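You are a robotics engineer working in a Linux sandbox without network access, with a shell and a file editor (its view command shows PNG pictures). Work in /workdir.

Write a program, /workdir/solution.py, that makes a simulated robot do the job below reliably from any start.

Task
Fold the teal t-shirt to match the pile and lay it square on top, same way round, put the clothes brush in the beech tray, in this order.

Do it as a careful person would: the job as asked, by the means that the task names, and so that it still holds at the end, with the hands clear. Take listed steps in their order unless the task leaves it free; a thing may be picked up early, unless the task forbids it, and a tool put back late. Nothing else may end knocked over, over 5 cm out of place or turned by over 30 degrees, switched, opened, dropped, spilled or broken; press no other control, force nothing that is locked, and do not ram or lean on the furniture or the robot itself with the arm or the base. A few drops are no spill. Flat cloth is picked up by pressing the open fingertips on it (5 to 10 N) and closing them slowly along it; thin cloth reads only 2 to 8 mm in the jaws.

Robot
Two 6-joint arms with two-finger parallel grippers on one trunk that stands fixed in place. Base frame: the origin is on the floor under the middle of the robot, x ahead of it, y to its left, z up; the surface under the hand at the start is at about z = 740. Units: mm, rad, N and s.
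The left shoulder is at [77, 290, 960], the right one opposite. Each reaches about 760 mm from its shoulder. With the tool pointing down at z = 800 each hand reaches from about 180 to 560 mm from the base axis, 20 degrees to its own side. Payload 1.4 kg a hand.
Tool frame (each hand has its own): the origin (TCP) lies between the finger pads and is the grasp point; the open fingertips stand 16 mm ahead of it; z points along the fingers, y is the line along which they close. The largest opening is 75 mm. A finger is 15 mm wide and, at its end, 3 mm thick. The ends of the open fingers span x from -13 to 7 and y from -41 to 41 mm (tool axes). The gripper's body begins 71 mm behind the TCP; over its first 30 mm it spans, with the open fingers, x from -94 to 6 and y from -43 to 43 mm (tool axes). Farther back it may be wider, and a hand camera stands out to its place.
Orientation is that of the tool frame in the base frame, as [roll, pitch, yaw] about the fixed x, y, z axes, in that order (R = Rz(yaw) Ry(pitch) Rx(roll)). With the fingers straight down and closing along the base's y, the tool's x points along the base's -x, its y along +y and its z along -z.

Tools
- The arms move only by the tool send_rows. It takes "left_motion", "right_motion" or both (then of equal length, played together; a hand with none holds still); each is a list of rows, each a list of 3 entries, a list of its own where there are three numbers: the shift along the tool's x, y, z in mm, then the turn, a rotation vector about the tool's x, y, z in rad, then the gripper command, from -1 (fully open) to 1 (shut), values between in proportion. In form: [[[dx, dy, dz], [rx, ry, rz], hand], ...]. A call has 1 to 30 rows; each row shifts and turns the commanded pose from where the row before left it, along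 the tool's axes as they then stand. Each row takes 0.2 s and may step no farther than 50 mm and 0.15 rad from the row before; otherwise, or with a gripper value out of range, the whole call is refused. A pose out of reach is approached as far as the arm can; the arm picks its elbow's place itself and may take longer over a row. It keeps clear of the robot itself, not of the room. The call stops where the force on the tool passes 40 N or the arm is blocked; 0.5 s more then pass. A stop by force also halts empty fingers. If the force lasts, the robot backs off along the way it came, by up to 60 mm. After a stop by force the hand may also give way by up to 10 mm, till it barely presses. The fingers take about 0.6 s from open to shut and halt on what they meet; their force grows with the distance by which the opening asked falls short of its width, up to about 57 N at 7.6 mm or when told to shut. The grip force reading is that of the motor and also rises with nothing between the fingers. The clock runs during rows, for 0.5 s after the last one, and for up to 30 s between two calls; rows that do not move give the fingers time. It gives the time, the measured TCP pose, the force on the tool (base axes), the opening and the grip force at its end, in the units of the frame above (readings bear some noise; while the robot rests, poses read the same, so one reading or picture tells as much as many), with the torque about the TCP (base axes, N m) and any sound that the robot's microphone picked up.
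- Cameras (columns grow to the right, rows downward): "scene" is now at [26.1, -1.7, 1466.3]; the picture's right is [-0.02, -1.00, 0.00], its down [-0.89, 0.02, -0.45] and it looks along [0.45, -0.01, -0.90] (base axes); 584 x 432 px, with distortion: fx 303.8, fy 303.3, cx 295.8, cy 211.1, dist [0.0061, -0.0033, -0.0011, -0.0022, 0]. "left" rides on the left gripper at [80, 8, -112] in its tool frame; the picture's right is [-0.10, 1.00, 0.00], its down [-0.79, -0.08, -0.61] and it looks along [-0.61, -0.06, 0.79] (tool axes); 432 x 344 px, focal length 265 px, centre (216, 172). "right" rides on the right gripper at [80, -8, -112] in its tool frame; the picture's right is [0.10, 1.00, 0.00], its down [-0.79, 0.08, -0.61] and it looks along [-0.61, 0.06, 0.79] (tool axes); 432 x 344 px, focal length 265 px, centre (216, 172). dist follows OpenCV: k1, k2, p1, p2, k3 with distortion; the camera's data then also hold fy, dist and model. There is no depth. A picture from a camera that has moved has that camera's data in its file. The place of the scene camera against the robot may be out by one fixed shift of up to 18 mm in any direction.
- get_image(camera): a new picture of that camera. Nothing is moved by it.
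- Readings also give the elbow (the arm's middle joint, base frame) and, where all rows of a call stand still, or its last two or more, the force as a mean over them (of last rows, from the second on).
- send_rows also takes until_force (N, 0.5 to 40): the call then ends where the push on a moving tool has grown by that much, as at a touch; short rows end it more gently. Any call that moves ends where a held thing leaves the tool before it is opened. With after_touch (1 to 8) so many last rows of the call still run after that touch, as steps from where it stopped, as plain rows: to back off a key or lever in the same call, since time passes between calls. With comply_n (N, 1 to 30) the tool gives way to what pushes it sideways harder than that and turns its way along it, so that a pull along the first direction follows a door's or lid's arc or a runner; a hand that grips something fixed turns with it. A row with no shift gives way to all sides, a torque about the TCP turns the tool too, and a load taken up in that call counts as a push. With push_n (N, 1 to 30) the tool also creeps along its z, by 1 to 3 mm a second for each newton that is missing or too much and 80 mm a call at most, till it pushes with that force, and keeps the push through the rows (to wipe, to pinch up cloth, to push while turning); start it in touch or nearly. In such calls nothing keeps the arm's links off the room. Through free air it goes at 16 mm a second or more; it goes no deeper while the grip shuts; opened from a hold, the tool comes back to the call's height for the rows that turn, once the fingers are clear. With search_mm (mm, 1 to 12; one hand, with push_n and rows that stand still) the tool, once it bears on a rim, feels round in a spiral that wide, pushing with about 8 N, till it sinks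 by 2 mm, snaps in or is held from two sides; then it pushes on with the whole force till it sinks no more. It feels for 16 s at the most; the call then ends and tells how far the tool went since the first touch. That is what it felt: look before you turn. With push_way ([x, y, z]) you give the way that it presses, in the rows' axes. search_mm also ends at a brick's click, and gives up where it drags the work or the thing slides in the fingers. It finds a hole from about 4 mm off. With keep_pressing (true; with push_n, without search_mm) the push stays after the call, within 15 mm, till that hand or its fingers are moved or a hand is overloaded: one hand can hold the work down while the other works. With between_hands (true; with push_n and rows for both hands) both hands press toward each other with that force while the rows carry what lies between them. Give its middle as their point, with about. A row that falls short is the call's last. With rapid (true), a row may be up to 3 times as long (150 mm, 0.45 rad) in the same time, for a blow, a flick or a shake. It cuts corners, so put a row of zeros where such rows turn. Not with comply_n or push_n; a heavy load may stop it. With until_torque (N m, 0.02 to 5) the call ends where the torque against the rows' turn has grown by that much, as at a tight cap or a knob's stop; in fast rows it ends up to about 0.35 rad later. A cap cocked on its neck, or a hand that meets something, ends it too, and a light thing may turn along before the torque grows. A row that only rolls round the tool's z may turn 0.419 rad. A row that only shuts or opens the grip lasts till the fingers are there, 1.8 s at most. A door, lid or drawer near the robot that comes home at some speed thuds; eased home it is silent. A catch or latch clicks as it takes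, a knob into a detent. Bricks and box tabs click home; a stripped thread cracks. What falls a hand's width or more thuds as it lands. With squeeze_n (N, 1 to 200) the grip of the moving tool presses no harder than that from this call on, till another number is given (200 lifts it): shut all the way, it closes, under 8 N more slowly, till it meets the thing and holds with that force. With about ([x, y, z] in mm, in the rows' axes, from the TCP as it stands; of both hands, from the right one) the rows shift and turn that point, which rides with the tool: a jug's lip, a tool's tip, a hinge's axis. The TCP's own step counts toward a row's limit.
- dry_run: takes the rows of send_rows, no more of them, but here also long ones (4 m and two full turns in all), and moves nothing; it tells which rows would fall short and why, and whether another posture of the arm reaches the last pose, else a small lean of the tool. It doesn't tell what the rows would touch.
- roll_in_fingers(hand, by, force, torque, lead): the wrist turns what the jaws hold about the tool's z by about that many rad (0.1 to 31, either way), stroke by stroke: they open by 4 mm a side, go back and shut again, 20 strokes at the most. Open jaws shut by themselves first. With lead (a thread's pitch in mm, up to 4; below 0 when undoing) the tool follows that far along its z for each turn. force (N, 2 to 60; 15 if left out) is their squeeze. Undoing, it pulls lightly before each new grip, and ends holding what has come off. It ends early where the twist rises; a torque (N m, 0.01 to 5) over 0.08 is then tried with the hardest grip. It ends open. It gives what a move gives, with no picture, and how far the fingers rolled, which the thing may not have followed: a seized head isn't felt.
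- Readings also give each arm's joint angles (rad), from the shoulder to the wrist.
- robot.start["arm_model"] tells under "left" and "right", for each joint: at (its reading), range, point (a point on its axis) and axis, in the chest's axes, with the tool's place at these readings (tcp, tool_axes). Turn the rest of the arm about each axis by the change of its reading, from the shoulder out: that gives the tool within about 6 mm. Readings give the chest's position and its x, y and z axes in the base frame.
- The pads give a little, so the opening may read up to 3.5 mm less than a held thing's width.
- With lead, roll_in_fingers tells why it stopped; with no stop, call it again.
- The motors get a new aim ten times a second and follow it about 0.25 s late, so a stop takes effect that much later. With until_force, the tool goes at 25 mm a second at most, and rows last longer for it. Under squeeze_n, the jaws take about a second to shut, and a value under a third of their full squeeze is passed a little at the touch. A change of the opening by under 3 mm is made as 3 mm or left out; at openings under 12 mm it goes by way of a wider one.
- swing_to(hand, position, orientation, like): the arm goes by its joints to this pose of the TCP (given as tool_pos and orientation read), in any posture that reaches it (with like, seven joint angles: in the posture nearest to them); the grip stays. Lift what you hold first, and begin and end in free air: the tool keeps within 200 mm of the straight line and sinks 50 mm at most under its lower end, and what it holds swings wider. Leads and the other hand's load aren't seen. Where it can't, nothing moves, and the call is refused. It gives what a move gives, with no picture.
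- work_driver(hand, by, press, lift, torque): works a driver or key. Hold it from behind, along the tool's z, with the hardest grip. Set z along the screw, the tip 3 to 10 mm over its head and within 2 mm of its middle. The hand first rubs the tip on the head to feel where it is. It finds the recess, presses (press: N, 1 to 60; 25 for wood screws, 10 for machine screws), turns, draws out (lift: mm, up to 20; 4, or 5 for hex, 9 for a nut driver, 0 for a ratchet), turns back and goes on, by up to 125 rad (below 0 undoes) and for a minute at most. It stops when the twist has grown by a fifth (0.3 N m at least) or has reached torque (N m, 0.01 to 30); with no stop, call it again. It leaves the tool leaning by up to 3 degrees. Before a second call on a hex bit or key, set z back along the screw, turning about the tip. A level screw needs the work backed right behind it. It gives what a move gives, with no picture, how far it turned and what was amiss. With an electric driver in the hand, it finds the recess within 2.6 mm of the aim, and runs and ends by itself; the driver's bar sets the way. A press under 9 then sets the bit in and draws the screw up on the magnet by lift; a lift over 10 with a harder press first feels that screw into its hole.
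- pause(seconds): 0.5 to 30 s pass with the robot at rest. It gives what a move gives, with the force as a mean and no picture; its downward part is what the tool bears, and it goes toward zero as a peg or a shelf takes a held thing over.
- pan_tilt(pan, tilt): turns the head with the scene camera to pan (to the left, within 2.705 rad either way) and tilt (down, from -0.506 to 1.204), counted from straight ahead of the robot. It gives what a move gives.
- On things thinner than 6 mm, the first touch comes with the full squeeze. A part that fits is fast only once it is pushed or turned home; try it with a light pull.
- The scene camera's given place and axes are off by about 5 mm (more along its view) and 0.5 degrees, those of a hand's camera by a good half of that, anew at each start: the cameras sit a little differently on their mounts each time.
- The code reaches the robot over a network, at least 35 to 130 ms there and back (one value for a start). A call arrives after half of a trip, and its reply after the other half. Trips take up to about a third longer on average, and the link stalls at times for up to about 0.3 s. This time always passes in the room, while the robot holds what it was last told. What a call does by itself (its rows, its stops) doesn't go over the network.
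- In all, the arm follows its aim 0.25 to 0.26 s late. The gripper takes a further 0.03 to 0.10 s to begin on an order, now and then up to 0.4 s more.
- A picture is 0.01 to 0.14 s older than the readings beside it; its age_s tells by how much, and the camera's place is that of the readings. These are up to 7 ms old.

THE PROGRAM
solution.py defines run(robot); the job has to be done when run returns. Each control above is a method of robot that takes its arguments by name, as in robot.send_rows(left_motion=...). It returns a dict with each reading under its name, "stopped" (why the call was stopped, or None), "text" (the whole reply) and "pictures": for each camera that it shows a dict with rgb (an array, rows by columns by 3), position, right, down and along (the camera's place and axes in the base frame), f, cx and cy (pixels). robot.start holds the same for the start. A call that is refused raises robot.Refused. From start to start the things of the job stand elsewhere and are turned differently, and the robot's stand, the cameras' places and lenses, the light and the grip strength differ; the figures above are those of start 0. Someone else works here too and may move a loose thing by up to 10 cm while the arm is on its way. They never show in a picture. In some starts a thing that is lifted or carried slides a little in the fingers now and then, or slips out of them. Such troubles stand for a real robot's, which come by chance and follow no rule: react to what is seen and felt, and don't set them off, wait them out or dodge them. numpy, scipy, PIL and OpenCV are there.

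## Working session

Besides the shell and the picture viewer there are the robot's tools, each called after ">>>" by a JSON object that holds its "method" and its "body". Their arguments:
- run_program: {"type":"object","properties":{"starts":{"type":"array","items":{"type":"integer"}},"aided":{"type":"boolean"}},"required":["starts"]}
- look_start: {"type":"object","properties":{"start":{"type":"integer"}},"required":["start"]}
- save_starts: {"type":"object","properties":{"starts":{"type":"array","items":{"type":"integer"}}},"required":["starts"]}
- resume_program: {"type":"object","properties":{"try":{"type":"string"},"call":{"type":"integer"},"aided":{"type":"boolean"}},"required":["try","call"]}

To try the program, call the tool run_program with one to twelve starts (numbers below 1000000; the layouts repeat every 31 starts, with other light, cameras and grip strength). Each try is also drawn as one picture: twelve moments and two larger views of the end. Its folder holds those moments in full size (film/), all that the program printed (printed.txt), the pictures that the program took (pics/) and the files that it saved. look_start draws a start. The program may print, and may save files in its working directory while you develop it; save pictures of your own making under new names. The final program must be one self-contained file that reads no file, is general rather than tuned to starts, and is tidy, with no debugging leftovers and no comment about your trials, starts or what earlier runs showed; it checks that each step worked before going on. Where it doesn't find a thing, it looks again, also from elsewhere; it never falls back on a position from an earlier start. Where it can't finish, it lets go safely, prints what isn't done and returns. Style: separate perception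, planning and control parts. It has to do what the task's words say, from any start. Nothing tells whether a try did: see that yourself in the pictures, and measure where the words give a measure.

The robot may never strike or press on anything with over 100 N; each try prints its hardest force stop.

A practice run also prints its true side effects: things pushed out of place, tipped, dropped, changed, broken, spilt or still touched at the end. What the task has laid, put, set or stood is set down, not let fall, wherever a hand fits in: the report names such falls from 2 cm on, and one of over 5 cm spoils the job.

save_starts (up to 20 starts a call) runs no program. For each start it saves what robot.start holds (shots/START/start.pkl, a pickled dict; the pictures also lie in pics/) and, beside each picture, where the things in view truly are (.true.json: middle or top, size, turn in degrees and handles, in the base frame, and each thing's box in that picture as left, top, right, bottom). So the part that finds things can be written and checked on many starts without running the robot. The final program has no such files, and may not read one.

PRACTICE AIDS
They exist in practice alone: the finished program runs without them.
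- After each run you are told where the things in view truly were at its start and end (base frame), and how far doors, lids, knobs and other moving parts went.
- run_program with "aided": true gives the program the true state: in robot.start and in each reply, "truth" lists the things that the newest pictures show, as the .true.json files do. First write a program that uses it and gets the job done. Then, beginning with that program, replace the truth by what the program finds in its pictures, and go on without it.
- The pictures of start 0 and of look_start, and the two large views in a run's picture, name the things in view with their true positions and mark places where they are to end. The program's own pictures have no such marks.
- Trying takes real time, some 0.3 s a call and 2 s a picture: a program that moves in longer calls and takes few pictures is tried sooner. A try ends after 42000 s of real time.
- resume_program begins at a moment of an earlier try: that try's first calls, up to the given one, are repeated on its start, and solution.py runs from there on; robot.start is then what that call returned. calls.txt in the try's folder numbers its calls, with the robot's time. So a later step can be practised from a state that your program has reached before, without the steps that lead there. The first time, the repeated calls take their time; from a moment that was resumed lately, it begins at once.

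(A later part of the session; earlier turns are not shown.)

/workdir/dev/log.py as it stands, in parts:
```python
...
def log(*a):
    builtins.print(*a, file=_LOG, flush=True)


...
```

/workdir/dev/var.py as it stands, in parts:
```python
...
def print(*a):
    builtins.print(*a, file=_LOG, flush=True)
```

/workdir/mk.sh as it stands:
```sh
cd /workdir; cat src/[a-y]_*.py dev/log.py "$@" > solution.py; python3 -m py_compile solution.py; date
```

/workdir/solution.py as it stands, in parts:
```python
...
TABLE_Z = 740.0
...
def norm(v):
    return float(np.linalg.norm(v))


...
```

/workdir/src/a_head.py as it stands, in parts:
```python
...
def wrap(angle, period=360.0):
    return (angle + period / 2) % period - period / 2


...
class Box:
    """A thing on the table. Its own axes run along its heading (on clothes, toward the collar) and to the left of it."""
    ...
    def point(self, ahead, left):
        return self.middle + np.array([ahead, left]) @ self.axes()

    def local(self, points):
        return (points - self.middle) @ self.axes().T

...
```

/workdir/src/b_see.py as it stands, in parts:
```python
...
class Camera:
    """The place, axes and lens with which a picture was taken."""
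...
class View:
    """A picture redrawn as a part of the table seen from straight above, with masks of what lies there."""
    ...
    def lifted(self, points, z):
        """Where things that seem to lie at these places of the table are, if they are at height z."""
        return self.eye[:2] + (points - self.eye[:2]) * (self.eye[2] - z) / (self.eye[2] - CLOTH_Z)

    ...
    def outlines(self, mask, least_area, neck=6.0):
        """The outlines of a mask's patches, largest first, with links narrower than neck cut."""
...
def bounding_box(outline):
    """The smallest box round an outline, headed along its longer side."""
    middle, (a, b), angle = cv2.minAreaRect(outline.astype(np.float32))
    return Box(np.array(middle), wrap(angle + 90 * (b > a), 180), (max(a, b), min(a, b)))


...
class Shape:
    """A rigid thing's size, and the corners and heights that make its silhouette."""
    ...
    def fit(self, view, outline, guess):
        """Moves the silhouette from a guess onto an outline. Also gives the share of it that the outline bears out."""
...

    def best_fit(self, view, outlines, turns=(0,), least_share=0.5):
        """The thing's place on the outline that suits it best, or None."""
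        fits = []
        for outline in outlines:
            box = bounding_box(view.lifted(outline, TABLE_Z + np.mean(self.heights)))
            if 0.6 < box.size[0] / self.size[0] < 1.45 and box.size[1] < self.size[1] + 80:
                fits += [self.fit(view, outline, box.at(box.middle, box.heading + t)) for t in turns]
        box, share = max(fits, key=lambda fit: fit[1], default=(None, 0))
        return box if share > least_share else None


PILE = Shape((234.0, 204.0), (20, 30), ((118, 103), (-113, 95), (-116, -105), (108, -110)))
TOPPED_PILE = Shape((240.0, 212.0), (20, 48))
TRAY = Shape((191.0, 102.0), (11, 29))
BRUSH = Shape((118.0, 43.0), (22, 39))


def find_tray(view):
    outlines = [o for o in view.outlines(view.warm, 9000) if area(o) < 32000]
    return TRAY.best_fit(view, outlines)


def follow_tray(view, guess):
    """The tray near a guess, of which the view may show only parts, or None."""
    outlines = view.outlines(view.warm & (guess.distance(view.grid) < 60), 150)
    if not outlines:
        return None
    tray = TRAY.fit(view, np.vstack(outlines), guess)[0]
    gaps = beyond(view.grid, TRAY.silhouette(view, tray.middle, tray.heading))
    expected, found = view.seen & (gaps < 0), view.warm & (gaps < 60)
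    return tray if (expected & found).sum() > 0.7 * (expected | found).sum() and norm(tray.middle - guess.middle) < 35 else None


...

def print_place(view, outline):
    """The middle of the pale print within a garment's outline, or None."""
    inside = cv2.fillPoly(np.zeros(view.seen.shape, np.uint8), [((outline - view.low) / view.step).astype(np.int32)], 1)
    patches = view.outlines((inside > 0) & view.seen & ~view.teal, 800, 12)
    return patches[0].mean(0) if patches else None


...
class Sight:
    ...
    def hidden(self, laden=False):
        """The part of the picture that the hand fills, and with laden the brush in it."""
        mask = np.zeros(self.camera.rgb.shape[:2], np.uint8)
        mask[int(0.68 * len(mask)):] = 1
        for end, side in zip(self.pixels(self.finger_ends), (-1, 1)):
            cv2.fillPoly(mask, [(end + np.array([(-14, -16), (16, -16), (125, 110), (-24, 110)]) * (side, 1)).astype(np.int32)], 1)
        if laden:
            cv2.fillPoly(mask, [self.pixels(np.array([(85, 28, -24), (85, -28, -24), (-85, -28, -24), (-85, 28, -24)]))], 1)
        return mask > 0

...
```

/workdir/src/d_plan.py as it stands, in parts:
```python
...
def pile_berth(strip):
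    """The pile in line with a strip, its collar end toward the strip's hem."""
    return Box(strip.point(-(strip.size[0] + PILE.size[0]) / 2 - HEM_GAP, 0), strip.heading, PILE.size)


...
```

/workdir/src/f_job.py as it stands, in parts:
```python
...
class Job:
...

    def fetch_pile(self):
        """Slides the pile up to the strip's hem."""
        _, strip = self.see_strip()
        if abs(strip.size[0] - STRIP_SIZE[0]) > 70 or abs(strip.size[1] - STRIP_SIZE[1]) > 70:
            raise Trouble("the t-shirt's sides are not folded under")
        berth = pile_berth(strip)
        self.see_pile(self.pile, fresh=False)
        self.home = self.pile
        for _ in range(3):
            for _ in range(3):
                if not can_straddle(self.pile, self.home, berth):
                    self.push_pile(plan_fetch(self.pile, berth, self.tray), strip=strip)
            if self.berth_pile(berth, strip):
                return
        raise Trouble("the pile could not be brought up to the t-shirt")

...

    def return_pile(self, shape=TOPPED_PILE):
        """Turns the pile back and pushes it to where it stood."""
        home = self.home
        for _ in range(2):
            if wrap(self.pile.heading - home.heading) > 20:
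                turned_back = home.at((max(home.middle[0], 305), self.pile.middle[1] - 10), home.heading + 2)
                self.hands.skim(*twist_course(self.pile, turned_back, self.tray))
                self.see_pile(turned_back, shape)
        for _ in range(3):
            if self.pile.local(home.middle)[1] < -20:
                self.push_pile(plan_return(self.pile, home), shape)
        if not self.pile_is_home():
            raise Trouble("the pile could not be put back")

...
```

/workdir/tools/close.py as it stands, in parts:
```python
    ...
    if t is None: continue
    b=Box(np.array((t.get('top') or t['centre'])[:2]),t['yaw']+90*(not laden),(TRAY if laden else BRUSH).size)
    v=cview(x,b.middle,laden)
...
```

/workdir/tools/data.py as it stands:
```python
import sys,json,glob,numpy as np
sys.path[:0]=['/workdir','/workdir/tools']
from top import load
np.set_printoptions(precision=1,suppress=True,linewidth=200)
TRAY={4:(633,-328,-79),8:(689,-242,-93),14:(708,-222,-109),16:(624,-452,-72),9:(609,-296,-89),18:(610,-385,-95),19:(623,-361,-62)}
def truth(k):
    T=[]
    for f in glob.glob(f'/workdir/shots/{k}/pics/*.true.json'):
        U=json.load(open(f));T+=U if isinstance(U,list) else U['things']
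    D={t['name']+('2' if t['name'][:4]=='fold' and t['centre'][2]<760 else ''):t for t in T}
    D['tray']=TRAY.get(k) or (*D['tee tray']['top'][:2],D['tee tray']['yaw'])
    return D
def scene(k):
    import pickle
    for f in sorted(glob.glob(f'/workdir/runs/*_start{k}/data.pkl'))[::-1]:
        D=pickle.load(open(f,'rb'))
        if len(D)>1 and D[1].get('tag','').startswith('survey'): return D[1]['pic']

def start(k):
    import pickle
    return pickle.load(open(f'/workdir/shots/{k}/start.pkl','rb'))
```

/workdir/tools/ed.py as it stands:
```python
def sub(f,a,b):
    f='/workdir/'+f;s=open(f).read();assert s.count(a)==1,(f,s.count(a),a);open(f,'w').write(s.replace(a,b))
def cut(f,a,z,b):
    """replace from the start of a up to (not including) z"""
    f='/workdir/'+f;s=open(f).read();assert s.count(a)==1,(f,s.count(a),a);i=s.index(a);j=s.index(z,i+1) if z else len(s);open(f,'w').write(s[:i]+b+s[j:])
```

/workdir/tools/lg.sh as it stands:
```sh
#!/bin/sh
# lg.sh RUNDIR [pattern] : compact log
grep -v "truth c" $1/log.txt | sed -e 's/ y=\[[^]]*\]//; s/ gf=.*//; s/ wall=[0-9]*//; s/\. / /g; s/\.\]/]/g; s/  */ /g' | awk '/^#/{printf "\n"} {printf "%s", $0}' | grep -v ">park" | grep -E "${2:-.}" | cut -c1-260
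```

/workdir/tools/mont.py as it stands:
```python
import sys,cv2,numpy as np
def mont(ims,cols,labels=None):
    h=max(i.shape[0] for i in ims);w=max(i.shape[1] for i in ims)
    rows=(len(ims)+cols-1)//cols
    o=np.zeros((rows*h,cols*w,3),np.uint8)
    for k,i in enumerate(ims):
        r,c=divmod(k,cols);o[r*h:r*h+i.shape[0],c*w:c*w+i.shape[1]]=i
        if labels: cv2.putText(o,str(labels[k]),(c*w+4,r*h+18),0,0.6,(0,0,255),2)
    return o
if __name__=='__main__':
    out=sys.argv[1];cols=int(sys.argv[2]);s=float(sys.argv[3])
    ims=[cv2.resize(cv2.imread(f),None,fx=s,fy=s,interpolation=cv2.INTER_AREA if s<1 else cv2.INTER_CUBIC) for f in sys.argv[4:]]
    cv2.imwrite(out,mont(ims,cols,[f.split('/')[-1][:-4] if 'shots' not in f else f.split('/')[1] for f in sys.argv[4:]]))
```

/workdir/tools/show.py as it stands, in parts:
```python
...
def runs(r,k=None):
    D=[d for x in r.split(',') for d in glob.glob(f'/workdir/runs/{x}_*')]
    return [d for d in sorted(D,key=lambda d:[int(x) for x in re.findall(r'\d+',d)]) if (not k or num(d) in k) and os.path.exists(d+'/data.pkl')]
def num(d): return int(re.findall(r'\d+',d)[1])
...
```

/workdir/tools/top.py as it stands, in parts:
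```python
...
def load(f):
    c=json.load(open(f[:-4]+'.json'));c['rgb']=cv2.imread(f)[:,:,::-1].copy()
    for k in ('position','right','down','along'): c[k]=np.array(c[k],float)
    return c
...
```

View /workdir/v/a.png

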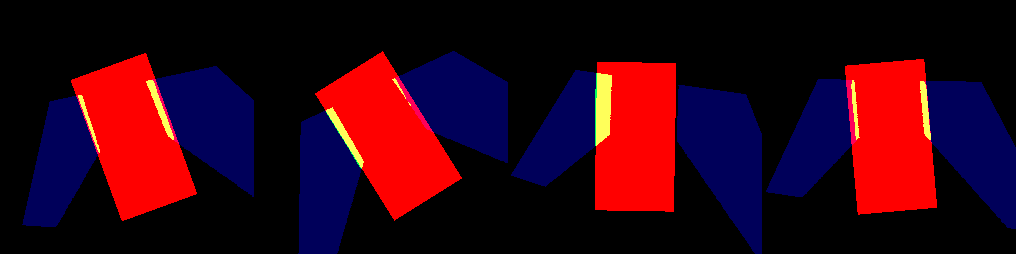

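```bash
cd /workdir && sh tools/lg.sh runs/039_start2 "fetch_pile|return_pile|fold_onto" | sed -e 's/rot=[0-9]* z=\[[^]]*\]//g; s/ op=[0-9.]*//g; s/fetch_pile/F/; s/return_pile/R/; s/Box(np.array//g' | cut -c1-210
```

```text
#60 pic scene F>see_strip>see_shirt truth folded [313.0, -376.0, 771.0] 3.0 truth folded [311.0, -371.0, 750.0] 0.0 SEEN t-shirt ndarray NOTE measure_strip ([437., 196]), 74.8, (469, 188)) SEEN pile ([316., -37
#61 F>push_pile t=119.2  r tip=[ 335 -527 749] err=[1 1 1]  F=[-0 -1 2]
#62 F>push_pile t=121.0  r tip=[ 331 -491 743] err=[-2 1 -1]  F=[ 2 -3 2]
#63 F>push_pile t=122.4  r tip=[ 335 -444 745] err=[-1 1 0]  F=[ 1 -4 1]
#64 F>push_pile t=123.8  r tip=[ 335 -395 746] err=[-2 3 1]  F=[ 2 -3 -1]
#65 F>push_pile t=125.1  r tip=[ 342 -414 748] err=[ 4 -2 4]  F=[-3 3 1]
#66 F>push_pile t=127.1  r tip=[ 379 -392 744] err=[-3 -1 1]  F=[ 1 -4 2]
#67 F>push_pile t=128.5  r tip=[ 392 -325 744] err=[-3 -2 1]  F=[-1 -2 2]
#68 F>push_pile t=129.8  r tip=[ 388 -256 744] err=[-2 -3 1]  F=[-2 -0 2]
#69 F>push_pile t=131.2  r tip=[ 398 -264 745] err=[-1 0 2]  F=[-1 0 1]
#70 F>push_pile t=132.8  r tip=[ 414 -285 861] err=[-1 -0 1]  F=[-0 0 -1]
#72 pic scene F>push_pile>see_pile truth folded [275.0, -200.0, 771.0] 44.0 truth folded [272.0, -202.0, 750.0] 41.0 SEEN pile ([277., -202]), 43.0, (234, 204))
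#73 F>berth_pile t=140.7  l tip=[290 -45 750] err=[-3 2 -2]  F=[ 0 -1 2] r tip=[ 264 -362 745] err=[-3 0 -1]  F=[ 0 -1 2]
#74 F>berth_pile t=142.4  l tip=[291 -71 751] err=[-1 -0 1]  F=[-1 4 1] r tip=[ 265 -337 746] err=[-3 1 1]  F=[-0 -2 -1]
#75 F>berth_pile t=143.6  l tip=[288 -62 750] err=[ 1 -4 1]  F=[ 3 0 -2] r tip=[ 292 -324 744] err=[-8 3 0]  F=[-2 -2 2]
#76 F>berth_pile t=145.1  l tip=[282 -46 749] err=[2 1 1]  F=[ 0 4 -0] r tip=[ 340 -304 743] err=[-11 2 -1]  F=[-3 -3 2]
#77 F>berth_pile t=146.5  l tip=[278 -38 750] err=[2 3 1]  F=[-2 3 -1] r tip=[ 390 -280 744] err=[-11 -1 -1]  F=[-3 -2 1]
#78 F>berth_pile t=149.4  l tip=[262 -21 867] err=[-0 -0 2]  F=[ 3 -2 -0] r tip=[ 413 -301 860] err=[-1 -2 0]  F=[ 0 1 -1]
#80 pic scene F>berth_pile>see_pile truth folded [333.0, -164.0, 771.0] 74.0 truth folded [333.0, -159.0, 750.0] 71.0 SEEN pile ([336., -164]), 73.0, (234, 204)) SEEN t-shirt ndarray NOTE measure_strip ([437., 
#81 fold_onto_pile>take_cloth>pinch t=157.3  l tip=[378 207 766] err=[-5 2 -4]  F=[-0 -0 2] r tip=[516 173 774] err=[3 0 4]  F=[-2 -4 1]
#82 fold_onto_pile>take_cloth>pinch t=162.0  l tip=[381 207 738] err=[-6 2 -9]  F=[ 2 -0 -0] r tip=[524 180 761] err=[13 7 14]  F=[2 2 7] PINCH left [379 207] 4.0
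#83 pic left fold_onto_pile>take_cloth PINCH right [508 172] 3.0
#84 pic right fold_onto_pile>take_cloth
#85 fold_onto_pile>carry_cloth t=164.0  l tip=[380 208 768] err=[1 0 3]  F=[ 1 -0 -4] r tip=[523 177 769] err=[0 9 4]  F=[ 2 3 -0]
#86 fold_onto_pile>carry_cloth t=172.1  l tip=[ 268 -126 890] err=[ 35 116 90]  F=[1 0 1] r tip=[ 406 -172 886] err=[ 30 114 86]  F=[3 1 0]
#87 fold_onto_pile>carry_cloth t=178.5  l tip=[ 236 -240 806] err=[3 2 6]  F=[ 4 -4 2] r tip=[ 364 -277 799] err=[-12 9 -1]  F=[ 1 -1 2] !! strain fold_onto_pile>carry_cloth 0.17 {} {'left': [
#88 fold_onto_pile>carry_cloth t=184.7  l tip=[ 217 -218 879] err=[-3 0 6]  F=[-2 8 -0] r tip=[ 400 -274 875] err=[-1 -1 2]  F=[ 2 -2 1]
#90 pic scene fold_onto_pile>see_pile truth folded [333.0, -164.0, 771.0] 74.0 SEEN pile ([323., -163]), 80.8, (234, 204)) !! strain R 0.0 {'left': 13, 'right': 0} {'left': [207.0, -65.0, 750.0], 'right': [442.
#91 R t=194.5  l tip=[205 -61 747] err=[-2 4 -3]  F=[-0 0 2] r tip=[ 441 -265 747] err=[-1 0 1]  F=[1 0 1]
#92 R t=196.3  l tip=[232 -68 750] err=[2 1 1]  F=[ 1 1 -1] r tip=[ 414 -263 745] err=[-4 -1 2]  F=[ 3 -0 -2]
#93 R t=197.7  l tip=[267 -53 752] err=[ 7 -3 4]  F=[-0 1 -0] r tip=[ 369 -290 743] err=[-11 3 1]  F=[ 2 -0 -1]
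#94 R t=199.1  l tip=[303 -47 752] err=[ 6 -6 7]  F=[-3 2 1] r tip=[ 326 -305 745] err=[-11 5 2]  F=[ 3 -1 -1]
#95 R t=200.4  l tip=[343 -49 749] err=[ 4 -7 6]  F=[-3 2 2] r tip=[ 285 -303 744] err=[-9 6 2]  F=[ 2 -1 -3]
#96 R t=202.2  l tip=[387 -69 748] err=[-1 -7 6]  F=[-3 2 1] r tip=[ 237 -284 746] err=[-8 7 4]  F=[-1 -0 1]
#97 R t=204.4  l tip=[384 -35 860] err=[-2 3 -3]  F=[-1 -1 -2] r tip=[ 249 -317 859] err=[ 2 -2 0]  F=[-1 2 -2]
#99 pic scene R>see_pile truth folded [340.0, -191.0, 771.0] 0.0 SEEN pile ([347., -184]), -2.7, (234, 204)) NOTE plan_arcs [[-98.0, -14.0], [-98.0, 19.0]]
#100 R>push_pile t=213.9  r tip=[383 -34 750] err=[ 1 -1 2]  F=[1 0 1]
#101 R>push_pile t=215.6  r tip=[380 -81 751] err=[ -0 -12 7]  F=[1 1 1]
#102 R>push_pile t=217.0  r tip=[ 392 -102 748] err=[ 3 15 9]  F=[-1 7 5]
#103 R>push_pile t=218.6  r tip=[ 407 -152 747] err=[16 25 10]  F=[2 7 5]
#104 R>push_pile t=220.6  r tip=[ 408 -154 860] err=[ 0 -1 -0]  F=[ 1 1 -1]
#106 pic scene R>push_pile>see_pile truth folded [317.0, -264.0, 771.0] -21.0 truth folded [322.0, -264.0, 750.0] -19.0 SEEN pile ([326., -257]), -21.5, (234, 204)) NOTE plan_arcs [[-61.0, 20.0], [-61.0, 3.0]]
#107 R>push_pile t=229.6  r tip=[328 -96 751] err=[ 1 -1 3]  F=[ 1 -0 5]
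#108 R>push_pile t=231.4  r tip=[ 330 -109 748] err=[15 19 5]  F=[1 2 2]
#109 R>push_pile t=232.6  r tip=[ 316 -129 749] err=[33 32 8]  F=[5 7 7]
#110 R>push_pile t=234.6  r tip=[ 316 -132 861] err=[ 0 -2 1]  F=[ 0 -0 -1]
#112 pic scene R>push_pile>see_pile truth folded [316.0, -270.0, 771.0] -16.0 truth folded [321.0, -272.0, 750.0] -15.0 SEEN pile ([324., -263]), -16.4, (234, 204)) NOTE plan_arcs [[-114.0, 20.0]]
#113 R>push_pile t=243.8  r tip=[ 336 -111 750] err=[ 1 -3 2]  F=[-0 0 4]
#114 R>push_pile t=245.6  r tip=[ 338 -128 749] err=[13 15 5]  F=[2 6 4]
#115 R>push_pile t=247.2  r tip=[ 330 -162 749] err=[37 39 8]  F=[2 9 6]
#116 R>push_pile t=249.1  r tip=[ 331 -164 861] err=[ 1 -3 1]  F=[ 0 -1 -1]
#118 pic scene R>push_pile>see_pile truth folded [314.0, -295.0, 771.0] -3.0 SEEN pile ([319., -291]), 2.3, (234, 204))
#120 give_up>R>push_pile t=259.1  r tip=[ 318 -137 749] err=[ 0 -2 1]  F=[-0 0 2]
#121 give_up>R>push_pile t=260.6  r tip=[ 312 -183 746] err=[ -5 -12 2]  F=[ 0 2 -1]
#122 give_up>R>push_pile t=262.0  r tip=[ 312 -218 745] err=[-0 -2 1]  F=[ 1 2 -1]
#123 give_up>R>push_pile t=263.4  r tip=[ 308 -263 744] err=[-1 -2 0]  F=[ 2 2 -2]
#124 give_up>R>push_pile t=264.8  r tip=[ 313 -247 745] err=[ 3 -0 1]  F=[-3 -1 1]
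#125 give_up>R>push_pile t=266.3  r tip=[ 311 -222 861] err=[ 2 -1 1]  F=[ 1 -1 -2]
#127 pic scene give_up>R>push_pile>see_pile truth folded [326.0, -371.0, 771.0] 6.0 SEEN pile ([330., -367]), 7.1, (234, 204))
```

```bash
cd /workdir && cat > tools/berth.py <<'E'
"""berth.py RUNS : seen and true pile against the berth, after each two-hand guide"""
import sys;sys.path.insert(0,'/workdir/tools')
from show import *
for d in runs(sys.argv[1]):
    L=open(d+'/log.txt').read();m=re.search(r'measure_strip (Box.*)',L)
    if not m: continue
    b=pile_berth(eval(m[1]));s=f'{num(d)} berth {b.middle.round()} {b.heading:.0f}:'
    for blk in re.findall(r'berth_pile>see_pile\n((?:   .*\n)+)',L):
        p=eval(re.search(r'SEEN pile (.*)',blk)[1]);T=[Box(np.array(eval(c)[:2]),float(y),0) for c,y in re.findall(r'truth folded +(\[.*\]) (\S+)',blk)]
        s+=' | '+' / '.join('%.0f %.0f %.0f'%(*(b.local(q.point(117,0))-(117,0)),wrap(q.heading-b.heading)) for q in [p]+T[:1])
    print(s)
E
python3 tools/berth.py 039; python3 tools/rep.py 039
```

```text
0 berth [ 361. -174.] 77: | -1 2 -0 / -2 3 1
2 berth [ 341. -159.] 75: | -6 -1 -2 / -7 4 -1
6 berth [ 344. -186.] 76: | 0 1 -2 / -3 3 -0
7 berth [ 344. -174.] 75: | -5 1 -3 / -4 3 -2
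9 berth [ 357. -167.] 77: | -2 3 -1 / -4 5 0
10 berth [ 352. -167.] 77: | -1 -1 -2 / -1 -1 -1
11 berth [ 349. -182.] 77: | -9 -30 -6 / -15 -24 -4 | -9 -30 -6 / -14 -24 -4 | -4 -5 1 / -10 -0 2
14 berth [ 352. -179.] 76: | -2 -1 -0 / -3 -1 1
15 berth [ 351. -169.] 76: | -10 -4 -6 / -13 -1 -5 | -10 -4 -7 / -13 -1 -5
16 berth [ 353. -185.] 77: | 0 3 0 / 0 8 2
18 berth [ 348. -165.] 76: | -3 4 -0 / -4 3 1
0: r2.4 l2.7 l2.4 r3.7 | strip 98 103 109 102 gap 24 | top L109 R104 a102,100 fold L103 R73 a-107,-114 neck 112 8 hem 113 83 z43
      berth 3 3 -4 drag -1 -0 0 back 33 189 2/36 192 6 end 14 3 -4/20 1 0 brush 7 -1 0 0 
2: r2.2 r2.6 l3.0 l4.0 r3.0 | strip 115 76 105 79 gap 25 | top L110 R46 a121,125 fold L114 R52 a-122,-114 neck 115 55 hem 107 82 z45
      berth 5 1 -3 drag 0 0 0 back 37 183 -3 end 13 4 3 brush -915 -209 -5 0 
6: r5.6 l3.5 l3.1 r4.5 | strip 106 82 100 91 gap 26 | top L117 R80 a101,109 fold L102 R61 a-118,-115 neck 116 18 hem 97 92 z47
      berth 7 3 -3 drag 0 0 0 back 7 137 -5/9 140 2 end 12 -2 -5/21 1 1 brush -11 5 0 0 
7: r4.8 l4.2 l4.8 r4.4 | strip 125 71 98 91 gap 26 | top L108 R104 a88,96 fold L107 R79 a-121,-115 neck 107 -1 hem 84 86 z43
      berth 5 4 -3 drag 0 0 0 back 18 91 -3/24 97 4 end 20 4 -2 brush -175 -184 -5 0 
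9: r5.1 l2.9 l5.4 r4.1 | strip 97 96 101 94 gap 24 | top L110 R94 a103,112 fold L96 R82 a-121,-93 neck 116 8 hem 102 95 z46
      berth 5 1 -3 drag 0 0 0 back 37 190 -5/38 191 -1 end 14 5 -4/22 4 0 brush -299 -209 -5 0 TEXT5
10: r2.9 l2.9 l4.0 r4.3 | strip 118 72 113 93 gap 23 | top L116 R98 a95,102 fold L105 R64 a-108,-114 neck 111 -0 hem 102 102 z42
      berth 4 3 -4 drag 4 3 -4 back 21 88 -6/26 89 0 end 17 -1 -4/28 2 1 brush -9 -4 0 0 
11: r3.3 l2.7 l2.7 r5.1 | strip 60 93 138 53 gap 19 | top L100 R50 a114,134 fold L111 R86 a-122,-115 neck 119 7 hem 83 98 z40
      berth 11 3 -5 drag 0 0 0 back -47 104 65/-58 113 69 end -5 -4 -7/0 -2 1 brush 8 3 0 0 
14: r3.2 l2.4 l3.8 r3.3 | strip 101 90 106 93 gap 23 | top L98 R115 a109,90 fold L113 R74 a-115,-126 neck 110 -6 hem 89 72 z39
      berth 5 0 -3 drag 0 0 0 back 4 97 -7/9 99 1 end 7 5 -2 brush -15 9 0 0 
15: r4.6 l4.0 l6.6 r4.3 | strip 154 42 111 92 gap 32 | top L117 R95 a100,109 fold L117 R76 a-116,-94 neck 117 16 hem 96 91 z45
      berth 7 4 -3 drag 0 0 0 back 31 207 -9/33 207 -3 end -9 -1 -5/6 1 1 brush 14 -2 0 0 
16: r5.0 l3.6 l2.6 r3.3 | strip 73 110 95 106 gap 22 | top L109 R99 a98,104 fold L105 R86 a-119,-108 neck 111 10 hem 90 90 z42
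      berth 4 1 -4 drag 0 0 0 back 13 264 -5/11 267 3 end 20 -0 -8/25 1 0 brush 13 3 0 0 
18: r2.6 l2.9 l4.3 r4.1 | strip 96 94 94 99 gap 31 | top L113 R86 a96,115 fold L103 R78 a-114,-98 neck 116 13 hem 97 103 z50
      berth 7 3 -3 drag 0 0 0 back 18 200 -4/17 198 0 end -5 8 10/7 13 14 brush -46 -1 4 0 
19:  | strip 642 -165 567 -165 gap -92 | top L642 R-165 a195,120 fold L567 R-165 a-71,120 neck 284 382 hem -71 -86 z10
      berth -3 2 -3 drag 0 0 0 back 0 0 0/0 0 0 end 0 0 0/0 0 0 brush -745 55 -2 74 
```

```bash
cd /workdir && cat > /tmp/e.py <<'E'
import sys;sys.path.insert(0,'/workdir/tools')
from ed import *
B,D,E,F=('src/'+x for x in('b_see.py','d_plan.py','e_ctl.py','f_job.py'))
# perception
cut(B,'    def best_fit(self','PILE = Shape','''
def best_fit(shapes, view, outlines):
    """The place of a thing that has one of the shapes, on the outline that suits it best, or None."""
    fits = []
    for shape in shapes:
        for outline in outlines:
            box = bounding_box(view.lifted(outline, TABLE_Z + np.mean(shape.heights)))
            if 0.6 < box.size[0] / shape.size[0] < 1.45 and box.size[1] < shape.size[1] + 80:
                fits.append(shape.fit(view, outline, box))
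    box, share = max(fits, key=lambda fit: fit[1], default=(None, 0))
    return box if share > 0.5 else None


''')
sub(B,'BRUSH = Shape((118.0, 43.0), (22, 39))\n','BRUSH = Shape((118.0, 43.0), (22, 39))\nTIPPED_BRUSH = Shape((118.0, 43.0), (6, 40), ((59, 9), (-59, 9), (-59, -9), (59, -9)))\n')
sub(B,'TRAY.best_fit(view, outlines)','best_fit([TRAY], view, outlines)')
cut(B,'    expected, found = view.seen','def print_place','''    agreeing = (view.warm & (gaps < 6)).sum()
    disagreeing = (view.seen & ~view.warm & (gaps < -8)).sum() + (view.warm & (gaps > 6) & (gaps < 60)).sum()
    return tray if agreeing > 4 * disagreeing and norm(tray.middle - guess.middle) < 35 else None


def find_brush(view):
    """The brush, by the wood of its back, which is redder than that of the tray."""
    masks = [view.warm & (view.redness > least) & (view.redness < 0.8) for least in (0.565, 0.53)]
    return best_fit([BRUSH, TIPPED_BRUSH], view, [outline for mask in masks for outline in view.outlines(mask, 1200, 12)])


''')
sub(B,'[(85, 28, -24), (85, -28, -24), (-85, -28, -24), (-85, 28, -24)]','[(72, 25, -24), (72, -25, -24), (-72, -25, -24), (-72, 25, -24)]')
E
python3 /tmp/e.py && sh mk.sh && cat > tools/scenes.py <<'E'
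"""scenes.py RUNS : brush and tray finders on all stored scene views; prints only the misses"""
import sys;sys.path.insert(0,'/workdir/tools')
from show import *
import solution as S
S.log=lambda *a:None
E=[];n=0
for d in runs(sys.argv[1]):
    for x in pickle.load(open(d+'/data.pkl','rb')):
        if x['cam']!='scene' or x['fix'] is None or not('brush' in x['tag'] or x['tag']=='survey' or 'return' in x['tag']): continue
        v=View(Camera(x['pic'],x['fix']));T={t['name']:t for t in x['truth']};f=find_brush(v);t=T.get('clothes brush');n+=1
        if t is None: 
            if f is None: print(d[-11:],x['n'],'none, no truth')
            continue
        b=Box(np.array(t['centre'][:2]),t['yaw']+90,0);e=[99]*3 if f is None else [*b.local(f.middle),wrap(f.heading-b.heading,180)]
        if np.abs(e).max()>11: print(d[-11:],x['n'],np.round(e),t['centre'],t['tilt'])
        else: E.append(e)
print(n,np.mean(E,0).round(1),np.std(E,0).round(1))
E
(OMP_NUM_THREADS=1 python3 tools/scenes.py 037,039 > /tmp/s.txt &  OMP_NUM_THREADS=1 python3 tools/close.py 036,037,039 2>&1 | grep -E "None|tray|_19|_7 |_15" | cut -c1-40 | paste - - - ; wait; cat /tmp/s.txt)
```

```text
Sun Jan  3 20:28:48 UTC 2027
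/036_4 116 r tray  [4. 7. 0.] warm 0.98 	/036_4 129 r tray  [-3.  8.  0.] warm 0.	/037_1 119 r tray  [-2. -3.  1.] warm 0.
/037_3 34 l brush None warm 0.87 red [58	/037_3 122 r tray  [-4.  2.  1.] warm 0.	/037_5 114 r tray  [-3. -3.  4.] warm 0.
/037_5 126 r tray  [-5. -1.  0.] warm 0.	/037_5 138 r tray  [-5. -4.  3.] warm 0.	/037_7 34 l brush [-4. -1. -2.] warm 0.8
/037_8 132 r tray  [-3.  2.  2.] warm 0.	037_12 118 r tray  [-2.  3.  2.] warm 0.	037_13 117 r tray  [-4.  4.  1.] warm 0.
037_17 112 r tray  [ 1.  0. -1.] warm 0.	037_17 126 r tray  [-4.  2.  2.] warm 0.	/039_0 124 r tray  [-3.  4.  2.] warm 0.
/039_6 117 r tray  [-5.  2.  1.] warm 0.	/039_7 36 l brush [-4. -2. -0.] warm 0.8	/039_7 102 l brush [-3.  2.  2.] warm 0.
/039_7 111 r brush [ 8. 10. -0.] warm 0.	/039_7 115 r brush [-4.  1. -5.] warm 0.	/039_7 119 r brush [-3. -1. -3.] warm 0.
/039_7 123 r brush [ 6. 10. -1.] warm 0.	/039_7 127 r brush [ 7. 10. -0.] warm 0.	/039_7 131 r brush [ 7. 10. -1.] warm 0.
/039_7 135 r brush [ 7. 10. -0.] warm 0.	/039_7 139 r brush [ 6. 10. -1.] warm 0.	/039_9 123 r tray  [-3. -1. -0.] warm 0.
039_10 118 r tray  [-4.  1. -0.] warm 0.	039_11 137 r tray  [-4.  3.  1.] warm 0.	039_14 114 r tray  [-4.  2.  0.] warm 0.
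039_15 36 l brush [ 7. -5.  3.] warm 0.7	039_15 113 l brush [-0.  2.  3.] warm 0.	039_15 117 l brush [0. 2. 2.] warm 0.84 
039_15 126 r brush [3. 1. 0.] warm 0.86 	039_15 130 r tray  [0. 3. 1.] warm 0.86 	039_16 128 r tray  [-2.  6.  1.] warm 0.
039_18 123 r tray  [-3. -1.  5.] warm 0.	039_19 36 l brush [-4.  0.  1.] warm 0.8	039_19 40 l brush [18. -9.  2.] warm 0.7
039_19 44 l brush [ 4. -9.  1.] warm 0.6	039_19 48 l brush [  4. -10.   1.] warm 	039_19 52 l brush [ 3. -9.  1.] warm 0.6
039_19 56 l brush [ 4. -9.  1.] warm 0.6	039_19 60 l brush [ 4. -9.  1.] warm 0.6	
/037_start3 126 [ -2. -17.  -0.] [760.0, -310.0, 761.0] 0
037_start13 121 [ 2. 14. -0.] [655.0, -314.0, 761.0] 0
039_start11 141 [ 0. 17. -1.] [665.0, -292.0, 761.0] 0
112 [-0.3 -0.9  0.1] [2.2 2.9 1.4]
```

```bash
cd /workdir && cat > /tmp/e.py <<'E'
import sys;sys.path.insert(0,'/workdir/tools')
from ed import *
B,D,E,F=('src/'+x for x in('b_see.py','d_plan.py','e_ctl.py','f_job.py'))
cut(B,'\ndef best_fit(shapes','PILE = Shape','''    def fits(self, view, outlines, weight=1.0):
        """The thing's place on each outline of about its size, with a score."""
        for outline in outlines:
            box = bounding_box(view.lifted(outline, TABLE_Z + np.mean(self.heights)))
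            if 0.6 < box.size[0] / self.size[0] < 1.45 and box.size[1] < self.size[1] + 80:
                box, share = self.fit(view, outline, box)
                yield box, weight * min(share, 1.0)


def best(fits):
    """The place with the highest score, or None if no score is good."""
    box, score = max(fits, key=lambda fit: fit[1], default=(None, 0))
    return box if score > 0.5 else None


''')
sub(B,'best_fit([TRAY], view, outlines)','best(TRAY.fits(view, outlines))')
cut(B,'    masks = [view.warm','def print_place','''    surely, likely = (view.outlines(view.warm & (view.redness > least) & (view.redness < 0.8), 1200, 12) for least in (0.565, 0.51))
    return best([*BRUSH.fits(view, surely), *BRUSH.fits(view, likely, 0.8), *TIPPED_BRUSH.fits(view, surely + likely, 0.7)])


''')
E
python3 /tmp/e.py && sh mk.sh
(OMP_NUM_THREADS=1 python3 tools/scenes.py 037,039 > /tmp/s.txt &  OMP_NUM_THREADS=1 python3 tools/close.py 036,037,039 2>&1 | grep -E "None|_19|_7 |_15|_18|_4 " | grep -v tray | cut -c1-36 | paste - - - - ; wait; cat /tmp/s.txt)
```

```text
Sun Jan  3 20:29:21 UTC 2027
/036_4 34 l brush [-2.  3. -2.] warm	/036_4 103 l brush [-2. -1.  1.] war	/036_4 112 r brush [-9.  2. -1.] war	/036_4 125 r brush [-7.  2.  4.] war
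/037_3 34 l brush None warm 0.87 red	/037_7 34 l brush [-4. -1. -2.] warm	/039_7 36 l brush [-4. -2.  4.] warm	/039_7 102 l brush [-3.  2.  2.] war
/039_7 111 r brush [-3. -1. -3.] war	/039_7 115 r brush [-4.  0.  2.] war	/039_7 119 r brush [-3. -0. -0.] war	/039_7 123 r brush [-3.  0.  0.] war
/039_7 127 r brush [-3.  0.  1.] war	/039_7 131 r brush [-3. -0. -4.] war	/039_7 135 r brush [-3.  0. -1.] war	/039_7 139 r brush [-3. -1. -3.] war
039_15 36 l brush [ 7. -5.  4.] warm	039_15 113 l brush [-6.  1.  2.] war	039_15 117 l brush [-0.  2.  2.] war	039_15 126 r brush [3. 2. 3.] warm 0
039_18 36 l brush [1. 2. 1.] warm 0.	039_18 110 l brush [2. 5. 3.] warm 0	039_18 119 r brush [-3.  3.  1.] war	039_19 36 l brush [-4.  0.  1.] warm
039_19 40 l brush None warm 0.76 red	039_19 44 l brush [ -4. -13.   1.] w	039_19 48 l brush [  4. -10.   1.] w	039_19 52 l brush None warm 0.68 red
039_19 56 l brush [  4.  -9. -14.] w	039_19 60 l brush [ -6.  -4. -12.] w		
112 [-0.3 -0.7  0.3] [2.2 3.1 1.5]
```

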